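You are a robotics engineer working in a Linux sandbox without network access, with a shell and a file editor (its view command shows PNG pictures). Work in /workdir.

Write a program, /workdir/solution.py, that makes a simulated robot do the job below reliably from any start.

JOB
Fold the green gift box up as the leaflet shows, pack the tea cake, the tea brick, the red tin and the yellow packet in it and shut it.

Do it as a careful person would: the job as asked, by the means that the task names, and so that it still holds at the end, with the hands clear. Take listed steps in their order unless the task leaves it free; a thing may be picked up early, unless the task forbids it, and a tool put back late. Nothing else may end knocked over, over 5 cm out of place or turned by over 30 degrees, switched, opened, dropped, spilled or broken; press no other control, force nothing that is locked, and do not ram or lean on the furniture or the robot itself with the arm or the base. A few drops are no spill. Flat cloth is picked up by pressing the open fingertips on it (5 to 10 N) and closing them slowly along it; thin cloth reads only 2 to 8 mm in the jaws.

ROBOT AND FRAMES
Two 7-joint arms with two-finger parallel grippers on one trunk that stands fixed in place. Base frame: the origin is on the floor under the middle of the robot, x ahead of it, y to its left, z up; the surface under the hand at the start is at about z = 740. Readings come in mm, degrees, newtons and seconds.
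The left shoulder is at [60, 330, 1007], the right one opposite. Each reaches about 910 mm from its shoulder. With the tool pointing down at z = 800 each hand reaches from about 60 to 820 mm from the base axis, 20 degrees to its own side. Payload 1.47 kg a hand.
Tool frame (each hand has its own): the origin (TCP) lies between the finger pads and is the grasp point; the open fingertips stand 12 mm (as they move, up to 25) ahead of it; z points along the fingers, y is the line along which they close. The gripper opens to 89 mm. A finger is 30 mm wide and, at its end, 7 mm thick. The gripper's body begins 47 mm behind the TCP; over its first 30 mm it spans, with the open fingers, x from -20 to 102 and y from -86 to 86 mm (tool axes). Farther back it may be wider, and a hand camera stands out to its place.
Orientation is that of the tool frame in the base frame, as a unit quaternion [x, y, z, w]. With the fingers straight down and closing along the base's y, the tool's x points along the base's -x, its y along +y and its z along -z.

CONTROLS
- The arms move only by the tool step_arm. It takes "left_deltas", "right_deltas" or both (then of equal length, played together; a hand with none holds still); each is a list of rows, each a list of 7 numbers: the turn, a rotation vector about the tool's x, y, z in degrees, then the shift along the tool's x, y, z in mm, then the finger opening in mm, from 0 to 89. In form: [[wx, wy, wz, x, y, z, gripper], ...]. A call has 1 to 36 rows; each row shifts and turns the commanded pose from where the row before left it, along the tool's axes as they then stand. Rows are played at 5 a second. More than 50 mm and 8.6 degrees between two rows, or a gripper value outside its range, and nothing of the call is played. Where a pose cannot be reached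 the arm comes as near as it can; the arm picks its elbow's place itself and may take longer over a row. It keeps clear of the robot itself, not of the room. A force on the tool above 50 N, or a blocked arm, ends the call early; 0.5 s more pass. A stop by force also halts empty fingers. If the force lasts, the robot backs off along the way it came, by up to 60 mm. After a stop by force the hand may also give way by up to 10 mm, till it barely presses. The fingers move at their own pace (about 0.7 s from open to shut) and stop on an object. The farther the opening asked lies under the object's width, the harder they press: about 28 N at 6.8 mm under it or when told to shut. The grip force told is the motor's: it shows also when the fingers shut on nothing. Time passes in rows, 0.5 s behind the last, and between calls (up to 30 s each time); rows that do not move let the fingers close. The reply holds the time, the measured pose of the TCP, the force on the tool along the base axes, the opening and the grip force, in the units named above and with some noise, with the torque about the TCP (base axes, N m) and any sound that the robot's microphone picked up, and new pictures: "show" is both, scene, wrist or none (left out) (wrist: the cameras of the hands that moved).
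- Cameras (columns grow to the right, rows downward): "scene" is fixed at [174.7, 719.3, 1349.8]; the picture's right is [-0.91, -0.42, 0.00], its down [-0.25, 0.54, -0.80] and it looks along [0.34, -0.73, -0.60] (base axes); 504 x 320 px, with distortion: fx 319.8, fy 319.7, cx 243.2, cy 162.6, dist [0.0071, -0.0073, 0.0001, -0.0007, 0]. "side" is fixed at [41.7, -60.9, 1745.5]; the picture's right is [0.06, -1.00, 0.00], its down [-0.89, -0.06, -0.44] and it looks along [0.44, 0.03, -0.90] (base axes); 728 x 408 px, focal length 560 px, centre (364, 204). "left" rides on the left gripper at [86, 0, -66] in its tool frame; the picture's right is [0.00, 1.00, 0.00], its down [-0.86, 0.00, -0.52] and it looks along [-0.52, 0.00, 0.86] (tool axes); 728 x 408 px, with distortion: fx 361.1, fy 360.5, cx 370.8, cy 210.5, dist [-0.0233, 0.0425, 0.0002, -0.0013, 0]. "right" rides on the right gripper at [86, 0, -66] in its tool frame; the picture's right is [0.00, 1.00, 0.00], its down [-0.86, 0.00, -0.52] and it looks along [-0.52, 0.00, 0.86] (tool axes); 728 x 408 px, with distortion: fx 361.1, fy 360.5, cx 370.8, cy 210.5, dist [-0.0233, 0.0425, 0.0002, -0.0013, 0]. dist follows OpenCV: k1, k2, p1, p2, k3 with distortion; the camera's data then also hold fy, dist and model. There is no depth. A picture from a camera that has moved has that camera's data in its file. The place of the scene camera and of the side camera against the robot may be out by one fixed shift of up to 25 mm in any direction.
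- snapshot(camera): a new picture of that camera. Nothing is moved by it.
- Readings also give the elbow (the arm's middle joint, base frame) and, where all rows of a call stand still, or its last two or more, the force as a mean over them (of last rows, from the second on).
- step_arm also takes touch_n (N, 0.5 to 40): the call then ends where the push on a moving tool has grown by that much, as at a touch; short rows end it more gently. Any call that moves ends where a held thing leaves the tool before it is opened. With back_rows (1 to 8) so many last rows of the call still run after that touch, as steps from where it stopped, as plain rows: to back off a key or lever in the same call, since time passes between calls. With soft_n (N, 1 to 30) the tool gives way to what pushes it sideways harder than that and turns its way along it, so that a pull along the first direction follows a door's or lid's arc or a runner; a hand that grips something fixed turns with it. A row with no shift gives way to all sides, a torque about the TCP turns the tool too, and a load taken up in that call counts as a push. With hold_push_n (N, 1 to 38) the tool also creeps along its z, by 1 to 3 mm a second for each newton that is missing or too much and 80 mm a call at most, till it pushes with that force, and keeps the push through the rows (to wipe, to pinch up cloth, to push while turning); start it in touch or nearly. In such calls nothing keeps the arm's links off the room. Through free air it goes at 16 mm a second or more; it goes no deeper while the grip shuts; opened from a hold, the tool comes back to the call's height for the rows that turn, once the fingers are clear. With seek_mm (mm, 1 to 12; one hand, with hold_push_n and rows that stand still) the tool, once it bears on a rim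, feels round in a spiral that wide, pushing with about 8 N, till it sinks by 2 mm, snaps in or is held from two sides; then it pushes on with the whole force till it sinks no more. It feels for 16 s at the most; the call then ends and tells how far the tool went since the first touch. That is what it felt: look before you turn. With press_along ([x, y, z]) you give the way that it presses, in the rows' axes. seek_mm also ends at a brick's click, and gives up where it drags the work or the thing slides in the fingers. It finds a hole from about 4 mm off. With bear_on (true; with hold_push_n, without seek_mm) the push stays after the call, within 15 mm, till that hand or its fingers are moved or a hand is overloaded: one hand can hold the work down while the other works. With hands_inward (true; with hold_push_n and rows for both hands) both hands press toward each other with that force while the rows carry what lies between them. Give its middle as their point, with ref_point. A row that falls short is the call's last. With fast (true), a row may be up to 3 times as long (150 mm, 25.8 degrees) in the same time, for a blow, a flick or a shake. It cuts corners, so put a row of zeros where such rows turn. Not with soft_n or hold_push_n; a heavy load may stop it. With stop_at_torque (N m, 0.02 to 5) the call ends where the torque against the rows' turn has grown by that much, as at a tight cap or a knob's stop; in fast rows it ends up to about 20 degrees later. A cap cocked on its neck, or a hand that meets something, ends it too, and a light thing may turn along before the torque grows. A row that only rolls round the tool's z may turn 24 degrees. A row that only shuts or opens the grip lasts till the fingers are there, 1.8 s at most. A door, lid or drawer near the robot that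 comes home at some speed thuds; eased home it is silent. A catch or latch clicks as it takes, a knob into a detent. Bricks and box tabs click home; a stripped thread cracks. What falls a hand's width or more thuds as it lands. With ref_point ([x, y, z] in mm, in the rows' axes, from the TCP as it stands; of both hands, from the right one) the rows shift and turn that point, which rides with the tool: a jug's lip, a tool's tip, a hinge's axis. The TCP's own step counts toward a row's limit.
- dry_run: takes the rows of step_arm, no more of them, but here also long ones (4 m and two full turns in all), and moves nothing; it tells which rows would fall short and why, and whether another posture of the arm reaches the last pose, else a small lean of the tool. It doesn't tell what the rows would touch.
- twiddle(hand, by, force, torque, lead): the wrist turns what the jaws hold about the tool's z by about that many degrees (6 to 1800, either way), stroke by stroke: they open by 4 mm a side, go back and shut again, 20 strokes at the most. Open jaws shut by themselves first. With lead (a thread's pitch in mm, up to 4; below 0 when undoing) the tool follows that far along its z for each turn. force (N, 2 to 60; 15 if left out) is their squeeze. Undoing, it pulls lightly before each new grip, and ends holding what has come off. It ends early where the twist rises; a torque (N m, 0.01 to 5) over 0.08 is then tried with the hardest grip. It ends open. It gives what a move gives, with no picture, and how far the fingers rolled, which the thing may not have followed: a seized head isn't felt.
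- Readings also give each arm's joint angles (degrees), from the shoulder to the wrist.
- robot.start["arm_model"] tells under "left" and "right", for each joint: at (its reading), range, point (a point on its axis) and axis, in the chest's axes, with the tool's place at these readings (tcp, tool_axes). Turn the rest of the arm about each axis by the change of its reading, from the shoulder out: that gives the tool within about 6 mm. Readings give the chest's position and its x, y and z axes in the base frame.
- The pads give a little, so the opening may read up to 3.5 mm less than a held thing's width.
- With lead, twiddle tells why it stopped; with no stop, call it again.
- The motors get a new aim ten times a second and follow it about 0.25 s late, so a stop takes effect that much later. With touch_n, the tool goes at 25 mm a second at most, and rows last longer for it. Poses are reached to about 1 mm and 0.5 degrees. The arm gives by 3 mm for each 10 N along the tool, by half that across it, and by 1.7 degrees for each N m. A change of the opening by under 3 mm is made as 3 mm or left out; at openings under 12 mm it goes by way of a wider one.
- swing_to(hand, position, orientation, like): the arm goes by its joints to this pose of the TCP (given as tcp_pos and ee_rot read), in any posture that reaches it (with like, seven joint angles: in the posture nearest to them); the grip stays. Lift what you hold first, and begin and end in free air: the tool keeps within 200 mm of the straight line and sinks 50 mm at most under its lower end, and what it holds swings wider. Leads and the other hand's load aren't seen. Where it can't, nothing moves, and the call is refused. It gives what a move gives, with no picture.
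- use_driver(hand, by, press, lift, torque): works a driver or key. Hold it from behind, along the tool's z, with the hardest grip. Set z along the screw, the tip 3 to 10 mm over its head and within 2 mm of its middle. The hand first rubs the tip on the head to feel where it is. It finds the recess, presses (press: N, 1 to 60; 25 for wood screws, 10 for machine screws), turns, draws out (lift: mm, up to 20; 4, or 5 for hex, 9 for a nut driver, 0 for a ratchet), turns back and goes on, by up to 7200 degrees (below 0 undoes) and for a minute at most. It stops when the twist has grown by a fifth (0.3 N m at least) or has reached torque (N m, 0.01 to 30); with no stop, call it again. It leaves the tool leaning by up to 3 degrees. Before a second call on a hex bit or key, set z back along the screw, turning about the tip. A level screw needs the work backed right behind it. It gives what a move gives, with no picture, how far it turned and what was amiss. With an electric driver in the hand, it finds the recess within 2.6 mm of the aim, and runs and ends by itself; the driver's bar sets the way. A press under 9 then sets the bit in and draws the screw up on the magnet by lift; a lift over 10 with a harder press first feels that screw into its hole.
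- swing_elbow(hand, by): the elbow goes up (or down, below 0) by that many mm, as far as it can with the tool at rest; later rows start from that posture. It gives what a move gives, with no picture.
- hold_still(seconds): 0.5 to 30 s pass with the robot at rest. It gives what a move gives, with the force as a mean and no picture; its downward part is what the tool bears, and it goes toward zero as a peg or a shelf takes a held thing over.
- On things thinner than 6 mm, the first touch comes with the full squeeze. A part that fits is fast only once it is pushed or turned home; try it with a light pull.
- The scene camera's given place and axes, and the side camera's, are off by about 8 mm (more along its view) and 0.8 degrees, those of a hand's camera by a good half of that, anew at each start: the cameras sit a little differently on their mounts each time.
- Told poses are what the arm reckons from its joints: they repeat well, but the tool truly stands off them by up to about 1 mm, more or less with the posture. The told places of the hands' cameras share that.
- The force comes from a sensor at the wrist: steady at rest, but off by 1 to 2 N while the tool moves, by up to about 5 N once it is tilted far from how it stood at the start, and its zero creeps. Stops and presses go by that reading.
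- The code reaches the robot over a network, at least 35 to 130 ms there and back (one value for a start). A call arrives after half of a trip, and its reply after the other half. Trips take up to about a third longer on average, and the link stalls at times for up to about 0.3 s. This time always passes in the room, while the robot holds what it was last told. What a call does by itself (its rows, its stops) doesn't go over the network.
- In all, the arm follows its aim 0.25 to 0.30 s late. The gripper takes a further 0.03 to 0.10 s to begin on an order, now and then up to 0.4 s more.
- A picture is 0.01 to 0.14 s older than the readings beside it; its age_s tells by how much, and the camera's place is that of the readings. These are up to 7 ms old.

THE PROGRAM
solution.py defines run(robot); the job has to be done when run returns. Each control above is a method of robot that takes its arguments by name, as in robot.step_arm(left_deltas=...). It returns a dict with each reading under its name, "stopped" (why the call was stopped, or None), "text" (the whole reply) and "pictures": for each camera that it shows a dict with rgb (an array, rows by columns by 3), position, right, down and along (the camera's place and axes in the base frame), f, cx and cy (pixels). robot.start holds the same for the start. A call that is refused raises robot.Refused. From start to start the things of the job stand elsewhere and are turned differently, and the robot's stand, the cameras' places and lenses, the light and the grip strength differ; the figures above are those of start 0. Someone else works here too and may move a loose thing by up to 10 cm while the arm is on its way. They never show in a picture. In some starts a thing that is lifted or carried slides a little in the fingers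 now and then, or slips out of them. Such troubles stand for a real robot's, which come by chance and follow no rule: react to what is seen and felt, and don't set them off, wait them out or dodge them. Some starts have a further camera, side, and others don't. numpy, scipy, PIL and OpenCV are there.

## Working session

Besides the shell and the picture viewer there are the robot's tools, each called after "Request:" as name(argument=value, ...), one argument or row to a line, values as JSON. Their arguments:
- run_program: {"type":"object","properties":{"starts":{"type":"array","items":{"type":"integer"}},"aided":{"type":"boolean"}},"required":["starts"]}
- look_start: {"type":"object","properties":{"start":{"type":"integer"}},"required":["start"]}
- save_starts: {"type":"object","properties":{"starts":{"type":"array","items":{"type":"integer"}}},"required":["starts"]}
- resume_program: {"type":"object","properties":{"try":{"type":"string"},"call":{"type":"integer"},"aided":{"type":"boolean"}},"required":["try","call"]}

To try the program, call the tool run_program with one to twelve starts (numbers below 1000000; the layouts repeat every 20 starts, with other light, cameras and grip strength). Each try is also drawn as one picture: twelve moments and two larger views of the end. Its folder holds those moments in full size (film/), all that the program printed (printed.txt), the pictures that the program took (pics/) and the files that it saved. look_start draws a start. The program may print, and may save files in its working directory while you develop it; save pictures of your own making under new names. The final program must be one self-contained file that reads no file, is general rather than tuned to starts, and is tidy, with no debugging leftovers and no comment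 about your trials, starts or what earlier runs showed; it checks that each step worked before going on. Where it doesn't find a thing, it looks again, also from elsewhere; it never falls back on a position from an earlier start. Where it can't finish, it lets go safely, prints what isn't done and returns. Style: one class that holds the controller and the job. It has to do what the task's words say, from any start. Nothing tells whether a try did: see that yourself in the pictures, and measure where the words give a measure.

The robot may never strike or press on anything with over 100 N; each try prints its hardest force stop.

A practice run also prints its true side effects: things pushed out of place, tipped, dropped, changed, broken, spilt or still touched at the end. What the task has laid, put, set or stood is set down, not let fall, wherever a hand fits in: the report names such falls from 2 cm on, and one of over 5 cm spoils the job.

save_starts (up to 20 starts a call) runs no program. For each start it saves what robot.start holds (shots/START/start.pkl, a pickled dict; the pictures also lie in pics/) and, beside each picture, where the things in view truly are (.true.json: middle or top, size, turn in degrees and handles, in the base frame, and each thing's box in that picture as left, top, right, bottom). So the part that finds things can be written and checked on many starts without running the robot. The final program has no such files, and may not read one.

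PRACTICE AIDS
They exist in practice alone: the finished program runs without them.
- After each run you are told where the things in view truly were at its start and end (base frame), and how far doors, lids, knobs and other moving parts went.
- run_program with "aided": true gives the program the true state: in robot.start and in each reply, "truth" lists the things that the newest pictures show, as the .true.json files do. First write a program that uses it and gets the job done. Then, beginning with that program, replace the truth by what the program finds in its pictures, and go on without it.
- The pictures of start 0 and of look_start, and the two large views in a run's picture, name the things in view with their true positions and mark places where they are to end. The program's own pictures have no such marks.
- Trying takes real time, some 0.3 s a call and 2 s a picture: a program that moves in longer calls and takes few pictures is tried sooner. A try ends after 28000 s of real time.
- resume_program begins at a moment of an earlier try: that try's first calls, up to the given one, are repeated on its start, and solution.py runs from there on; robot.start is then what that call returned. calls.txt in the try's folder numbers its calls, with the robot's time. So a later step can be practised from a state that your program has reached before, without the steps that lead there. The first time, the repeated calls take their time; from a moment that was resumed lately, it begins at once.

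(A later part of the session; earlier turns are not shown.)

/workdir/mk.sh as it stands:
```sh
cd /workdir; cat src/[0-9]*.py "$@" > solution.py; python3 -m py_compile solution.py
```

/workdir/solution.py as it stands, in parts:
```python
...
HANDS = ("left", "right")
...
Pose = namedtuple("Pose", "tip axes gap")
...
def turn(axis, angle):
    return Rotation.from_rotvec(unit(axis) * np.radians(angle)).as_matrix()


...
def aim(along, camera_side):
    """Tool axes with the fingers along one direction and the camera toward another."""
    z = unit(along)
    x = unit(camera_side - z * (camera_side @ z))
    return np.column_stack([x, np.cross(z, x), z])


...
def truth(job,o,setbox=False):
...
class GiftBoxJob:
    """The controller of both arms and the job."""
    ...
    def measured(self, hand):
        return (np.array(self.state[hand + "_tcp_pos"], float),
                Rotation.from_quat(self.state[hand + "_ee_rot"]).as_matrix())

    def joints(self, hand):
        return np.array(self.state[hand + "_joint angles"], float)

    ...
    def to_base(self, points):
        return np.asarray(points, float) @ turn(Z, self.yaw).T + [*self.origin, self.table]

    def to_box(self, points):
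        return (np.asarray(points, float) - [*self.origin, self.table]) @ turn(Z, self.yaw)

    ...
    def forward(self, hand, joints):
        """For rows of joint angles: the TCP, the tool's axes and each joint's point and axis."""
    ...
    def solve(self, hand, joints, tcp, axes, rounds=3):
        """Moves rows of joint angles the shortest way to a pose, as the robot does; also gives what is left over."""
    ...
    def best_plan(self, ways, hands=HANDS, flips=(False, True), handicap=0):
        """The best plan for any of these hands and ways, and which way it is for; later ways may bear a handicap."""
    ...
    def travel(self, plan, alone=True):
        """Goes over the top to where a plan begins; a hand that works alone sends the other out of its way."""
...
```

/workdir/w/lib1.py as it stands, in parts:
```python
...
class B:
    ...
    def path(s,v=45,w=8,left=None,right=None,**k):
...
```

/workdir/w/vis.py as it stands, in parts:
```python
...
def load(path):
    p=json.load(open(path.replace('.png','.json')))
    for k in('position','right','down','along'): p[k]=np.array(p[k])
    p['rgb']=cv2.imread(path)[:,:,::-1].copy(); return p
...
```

View /workdir/w/lefts.png

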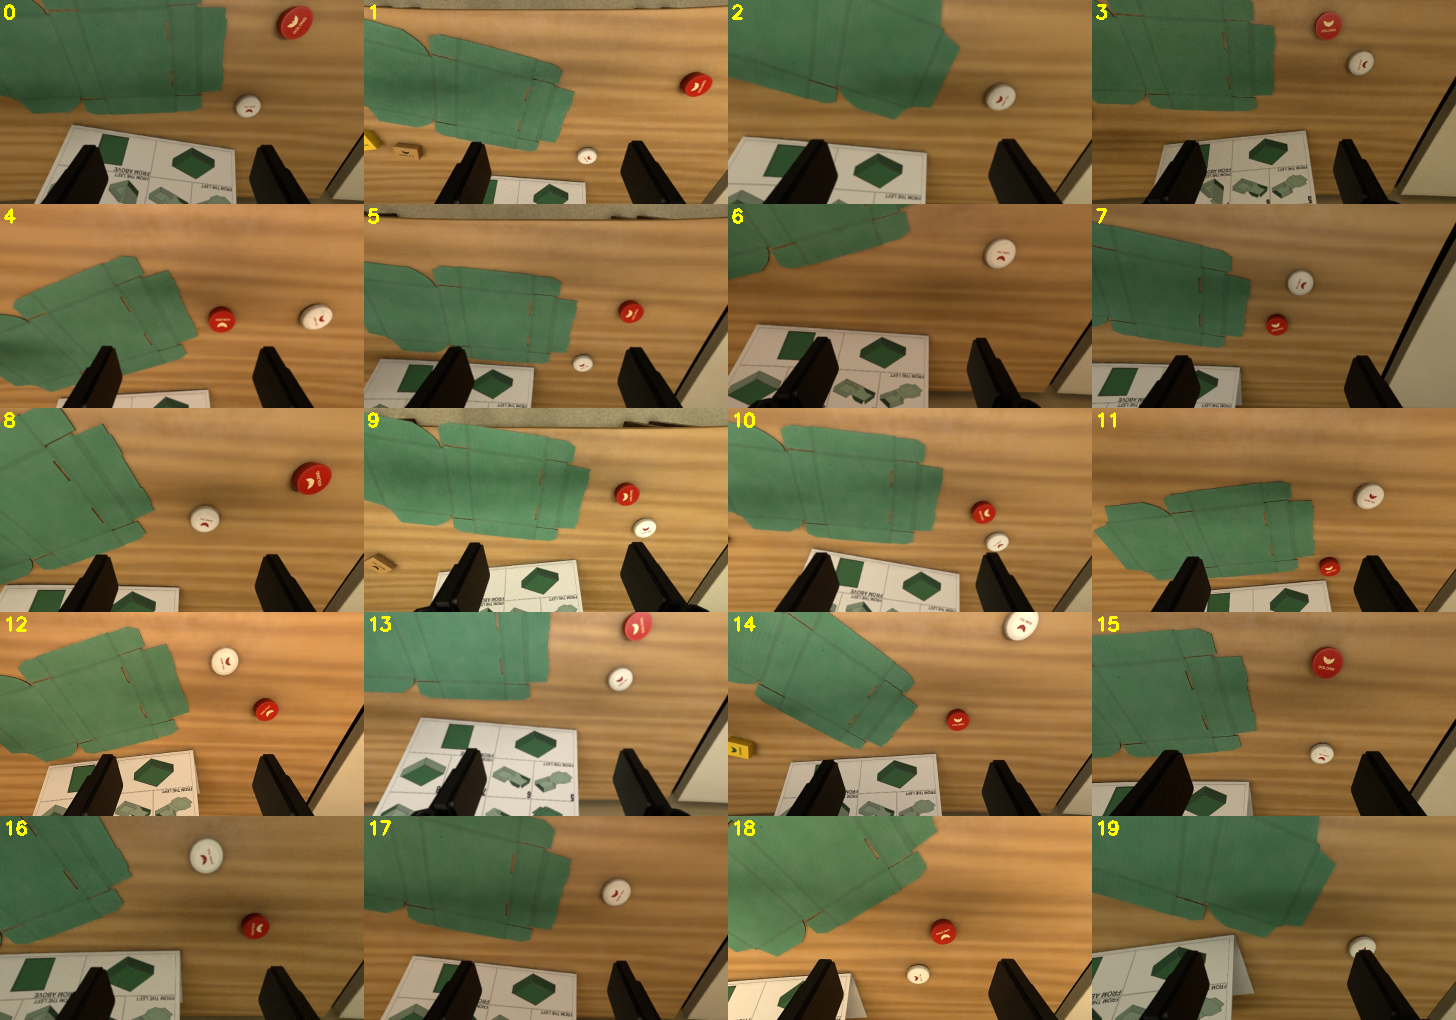

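```bash
cd /workdir && python3 - <<'E'
import json
for i in range(20):
    t=json.load(open(f'shots/{i}/pics/000_side.true.json'))['things']
    print(i,[ (x['name'][:9],x['centre'][:2],x.get('foot_top_z')[0]) for x in t if 'foot_top_z' in x])
E
cat > src/25_see.py <<'E'

    # ---- looking

    def viewpoint(self, target, roll, sideways, forward, distance=350.0):
        """A pose from which the hand's camera has a spot on the table (base frame) in clear view.

        The hand is rolled by so much, and leans to the left and toward the robot by so much.
        """
        axes = turn(Z, -self.yaw) @ turn(X, -sideways) @ turn(Y, -forward) @ aim(-Z, turn(Z, roll) @ -X)
        return Pose(self.to_box([*target, self.table]) + axes @ [0.23 * distance, 0, -distance], axes, 89)

    def view(self, hand, target, roll=0.0, sideways=25.0, distance=350.0):
        """Brings a hand's camera over a spot on the table, from the hand's own side."""
        side = 1 if hand == "left" else -1
        ways = [[self.viewpoint(target, side * roll, side * sideways, forward, distance)] for forward in (-8, 0, 10, 20, 30)]
        self.travel(self.best_plan(ways, [hand], [False], handicap=2)[0])
E
cat > w/e22.py <<'E'

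def run(robot):
    b=GiftBoxJob(robot); truth(b,robot.start,True)
    pics=[]
    def snap(h,tag):
        o=robot.snapshot(camera=h); p=o['pictures'][h]; p=dict(p,hand=h,tag=tag,state={k:v for k,v in b.state.items() if k not in('pictures','text','truth')},gap=dict(b.gap)); pics.append(p)
    for h,s in zip(HANDS,(1,-1)):
        b.view(h,(420,s*270),0,0,400)
    for h in HANDS: snap(h,'survey')
    mid=b.to_base([0,60,0])[:2]
    for h in HANDS:
        for roll,sw in ((-70,10),(70,10)):
            b.view(h,mid,roll,sw); snap(h,'cal')
    for h in HANDS: b.view(h,mid)
    for h in HANDS: snap(h,'look')
    pickle.dump(pics,open('views.pkl','wb'))
E
cat > w/fake.py <<'E'
import numpy as np,pickle,json,sys
from scipy.spatial.transform import Rotation
class Fake:
    class Refused(Exception): pass
    def __init__(s,S,start):
        s.S=S; s.start=pickle.load(open(f'/workdir/shots/{start}/start.pkl','rb'))
        s.start['truth']=json.load(open(f'/workdir/shots/{start}/pics/000_side.true.json'))['things']
        s.k=S.GiftBoxJob(s); s.q={h:s.k.joints(h) for h in S.HANDS}; s.g={h:89. for h in S.HANDS}; s.t=0; s.log=[]; s.text=''
        s.cmd={h:s.k.measured(h) for h in S.HANDS}; s.issues=[]; s.watch=None
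    def reply(s):
        o=dict(s.start); o['text']=s.text; o['stopped']=None; o['time_s']=s.t
        for h in s.q:
            t,a,_,_=s.k.forward(h,s.q[h][None]); o[h+'_tcp_pos']=t[0].tolist(); o[h+'_ee_rot']=Rotation.from_matrix(a[0]).as_quat().tolist()
            o[h+'_joint angles']=s.q[h].tolist(); o[h+'_gripper_width']=s.g[h]
        return o
    def note(s,kind):
        if s.watch: s.watch(s,kind)
    def step_arm(s,left_deltas=None,right_deltas=None,**k):
        D={h:d for h,d in (('left',left_deltas),('right',right_deltas)) if d}
        for i in range(len(next(iter(D.values())))):
            for h,d in D.items():
                r=np.array(d[i]); p,a=s.cmd[h]; s.cmd[h]=p+a@r[3:6],a@Rotation.from_rotvec(r[:3],degrees=True).as_matrix(); s.g[h]=r[6]
                q,miss=s.k.solve(h,s.q[h][None],*s.cmd[h],4); s.q[h]=q[0]
                lo,hi=s.k.chain[h]['range'].T
                if miss[0]>2 or (q[0]<lo).any() or (q[0]>hi).any(): s.issues.append(('reach',h,round(float(miss[0])),q[0].round()))
            s.t+=.2; s.note('row')
        s.t+=.6
        return s.reply()
    def swing_to(s,hand,position,orientation,like):
        s.cmd[hand]=np.array(position),Rotation.from_quat(orientation).as_matrix()
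        q,miss=s.k.solve(hand,np.array(like)[None],*s.cmd[hand],6)
        q0=s.q[hand]
        for u in np.linspace(0,1,10)[1:]: s.q[hand]=q0+(q[0]-q0)*u; s.note('swing')
        s.t+=3; return s.reply()
    def hold_still(s,seconds): s.t+=seconds; return s.reply()
    def snapshot(s,camera): o=s.reply(); o['pictures']={camera:{}}; return o
E
sh mk.sh w/e22.py && cd w && python3 - <<'E'
import sys; sys.path.insert(0,'/workdir')
import solution as S, fake, time
out=[]
S.log=lambda *a,**k: out.append(' '.join(map(str,a[1:3]))+'/'+str(a[-1]) if a[0]=='plan' else ' '.join(map(str,a)))
for i in range(20):
    out.clear(); r=fake.Fake(S,i); t=time.time()
    try: S.run(r)
    except S.Failure as e: out.append(str(e))
    print(i,' | '.join(out).replace('left','L').replace('right','R'),len(r.issues),round(r.t),round(time.time()-t,1))
E
```

```text
0 [('green gif', [443.0, 84.0], 740.0), ('tea cake', [552.0, 333.0], 740.0), ('tea brick', [517.0, -395.0], 740.0), ('red tin', [378.0, 382.0], 740.0), ('yellow pa', [354.0, -461.0], 740.0)]
1 [('green gif', [548.0, 58.0], 740.0), ('tea cake', [720.0, 302.0], 740.0), ('tea brick', [694.0, -191.0], 740.0), ('red tin', [496.0, 517.0], 740.0), ('yellow pa', [651.0, -279.0], 740.0)]
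2 [('green gif', [430.0, -12.0], 740.0), ('tea cake', [576.0, 400.0], 740.0), ('tea brick', [398.0, -318.0], 740.0), ('red tin', [366.0, 346.0], 740.0), ('yellow pa', [565.0, -194.0], 740.0)]
3 [('green gif', [448.0, 26.0], 740.0), ('tea cake', [452.0, 403.0], 740.0), ('tea brick', [576.0, -296.0], 740.0), ('red tin', [374.0, 318.0], 740.0), ('yellow pa', [369.0, -419.0], 740.0)]
4 [('green gif', [625.0, -6.0], 740.0), ('tea cake', [578.0, 425.0], 740.0), ('tea brick', [617.0, -397.0], 740.0), ('red tin', [583.0, 236.0], 740.0), ('yellow pa', [506.0, -266.0], 740.0)]
5 [('green gif', [578.0, 105.0], 740.0), ('tea cake', [712.0, 323.0], 740.0), ('tea brick', [568.0, -280.0], 740.0), ('red tin', [539.0, 417.0], 740.0), ('yellow pa', [513.0, -400.0], 740.0), ('gift box ', [812.0, -32.0], 740.0)]
6 [('green gif', [349.0, 91.0], 740.0), ('tea cake', [471.0, 429.0], 740.0), ('tea brick', [277.0, -245.0], 740.0), ('red tin', [351.0, 355.0], 740.0), ('yellow pa', [303.0, -339.0], 740.0)]
7 [('green gif', [527.0, 160.0], 740.0), ('tea cake', [485.0, 462.0], 740.0), ('tea brick', [686.0, -163.0], 740.0), ('red tin', [595.0, 412.0], 740.0), ('yellow pa', [327.0, -131.0], 740.0)]
8 [('green gif', [556.0, -13.0], 740.0), ('tea cake', [576.0, 281.0], 740.0), ('tea brick', [406.0, -433.0], 740.0), ('red tin', [492.0, 455.0], 740.0), ('yellow pa', [382.0, -152.0], 740.0)]
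9 [('green gif', [487.0, 138.0], 740.0), ('tea cake', [585.0, 487.0], 740.0), ('tea brick', [709.0, -243.0], 740.0), ('red tin', [487.0, 417.0], 740.0), ('yellow pa', [540.0, -285.0], 740.0)]
10 [('green gif', [506.0, 77.0], 740.0), ('tea cake', [635.0, 419.0], 740.0), ('tea brick', [616.0, -298.0], 740.0), ('red tin', [544.0, 364.0], 740.0), ('yellow pa', [414.0, -298.0], 740.0)]
11 [('green gif', [640.0, 15.0], 740.0), ('tea cake', [526.0, 300.0], 740.0), ('tea brick', [518.0, -480.0], 740.0), ('red tin', [731.0, 247.0], 740.0), ('yellow pa', [468.0, -387.0], 740.0)]
12 [('green gif', [528.0, -16.0], 740.0), ('tea cake', [430.0, 251.0], 740.0), ('tea brick', [418.0, -522.0], 740.0), ('red tin', [541.0, 359.0], 740.0), ('yellow pa', [409.0, -325.0], 740.0)]
13 [('green gif', [368.0, 62.0], 740.0), ('tea cake', [443.0, 412.0], 740.0), ('tea brick', [440.0, -320.0], 740.0), ('red tin', [331.0, 422.0], 740.0), ('yellow pa', [286.0, -346.0], 740.0)]
14 [('green gif', [482.0, 17.0], 740.0), ('tea cake', [356.0, 396.0], 740.0), ('tea brick', [452.0, -323.0], 740.0), ('red tin', [562.0, 306.0], 740.0), ('yellow pa', [649.0, -262.0], 740.0)]
15 [('green gif', [567.0, 26.0], 740.0), ('tea cake', [688.0, 367.0], 740.0), ('tea brick', [621.0, -398.0], 740.0), ('red tin', [474.0, 346.0], 740.0), ('yellow pa', [835.0, -308.0], 740.0)]
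16 [('green gif', [572.0, 29.0], 740.0), ('tea cake', [548.0, 357.0], 740.0), ('tea brick', [498.0, -319.0], 740.0), ('red tin', [685.0, 464.0], 740.0), ('yellow pa', [401.0, -286.0], 740.0)]
17 [('green gif', [442.0, 172.0], 740.0), ('tea cake', [468.0, 459.0], 740.0), ('tea brick', [418.0, -205.0], 740.0), ('red tin', [286.0, 424.0], 740.0), ('yellow pa', [266.0, -248.0], 740.0)]
18 [('green gif', [455.0, 59.0], 740.0), ('tea cake', [747.0, 229.0], 740.0), ('tea brick', [559.0, -300.0], 740.0), ('red tin', [619.0, 279.0], 740.0), ('yellow pa', [652.0, -260.0], 740.0)]
19 [('green gif', [414.0, 21.0], 740.0), ('tea cake', [642.0, 427.0], 740.0), ('tea brick', [333.0, -417.0], 740.0), ('red tin', [335.0, 464.0], 740.0), ('yellow pa', [366.0, -264.0], 740.0)]
0 L 24/0 | R 25/0 | L 22/0 | L 22/0 | R 22/0 | R 22/0 | L 24/0 | R 24/0 0 41 1.1
1 L 24/0 | R 24/0 | L 22/0 | L 22/1 | R 22/0 | R 22/1 | L 23/0 | R 23/0 0 41 0.8
2 L 25/0 | R 25/0 | L 22/0 | L 23/0 | R 22/0 | R 22/0 | L 24/0 | R 24/0 0 41 0.8
3 L 24/0 | R 23/0 | L 22/0 | L 22/0 | R 22/0 | R 23/0 | L 24/0 | R 24/0 0 41 1.1
4 L 24/0 | R 23/0 | L 22/1 | L 22/2 | R 22/1 | R 22/1 | L 23/1 | R 23/1 0 41 1.5
5 L 24/0 | R 24/0 | L 22/0 | L 22/1 | R 22/0 | R 22/1 | L 23/0 | R 23/0 0 41 1.6
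6 L 25/0 | R 25/0 | L 22/0 | L 23/0 | R 22/0 | R 22/0 | L 24/0 | R 24/0 0 41 1.6
7 L 21/0 | R 24/0 | L 22/0 | L 22/0 | R 22/0 | R 22/1 | L 24/0 | R 23/0 0 41 1.7
8 L 25/0 | R 23/0 | L 22/0 | L 23/2 | R 22/0 | R 22/1 | L 23/0 | R 23/0 0 41 1.6
9 L 25/0 | R 24/0 | L 22/0 | L 23/0 | R 22/0 | R 21/0 | L 24/0 | R 24/0 0 41 1.6
10 L 24/0 | R 25/0 | L 22/0 | L 22/0 | R 22/0 | R 22/0 | L 24/0 | R 23/0 0 41 1.6
11 L 24/0 | R 25/0 | L 22/1 | L 22/2 | R 22/1 | R 23/2 | L 23/0 | R 22/0 0 38 1.7
12 L 24/0 | R 24/0 | L 22/0 | L 22/1 | R 22/0 | R 22/0 | L 23/0 | R 24/0 0 41 1.6
13 L 25/0 | R 25/0 | L 22/0 | L 23/0 | R 22/0 | R 23/0 | L 24/0 | R 24/0 0 41 1.7
14 L 24/0 | R 25/0 | L 22/0 | L 22/0 | R 22/0 | R 23/0 | L 24/0 | R 24/0 0 41 1.6
15 L 25/0 | R 24/0 | L 22/0 | L 22/1 | R 22/0 | R 22/1 | L 23/0 | R 23/0 0 41 1.7
16 L 25/0 | R 25/0 | L 22/0 | L 22/1 | R 22/0 | R 22/1 | L 23/0 | R 23/0 0 41 1.7
17 L 21/0 | R 24/0 | L 22/0 | L 23/0 | R 21/0 | R 22/0 | L 24/0 | R 24/0 0 41 1.6
18 L 25/0 | R 25/0 | L 22/0 | L 22/0 | R 22/0 | R 22/0 | L 24/0 | R 24/0 0 41 1.8
19 L 25/0 | R 25/0 | L 22/0 | L 23/0 | R 22/0 | R 22/0 | L 24/0 | R 24/0 0 41 1.8
```

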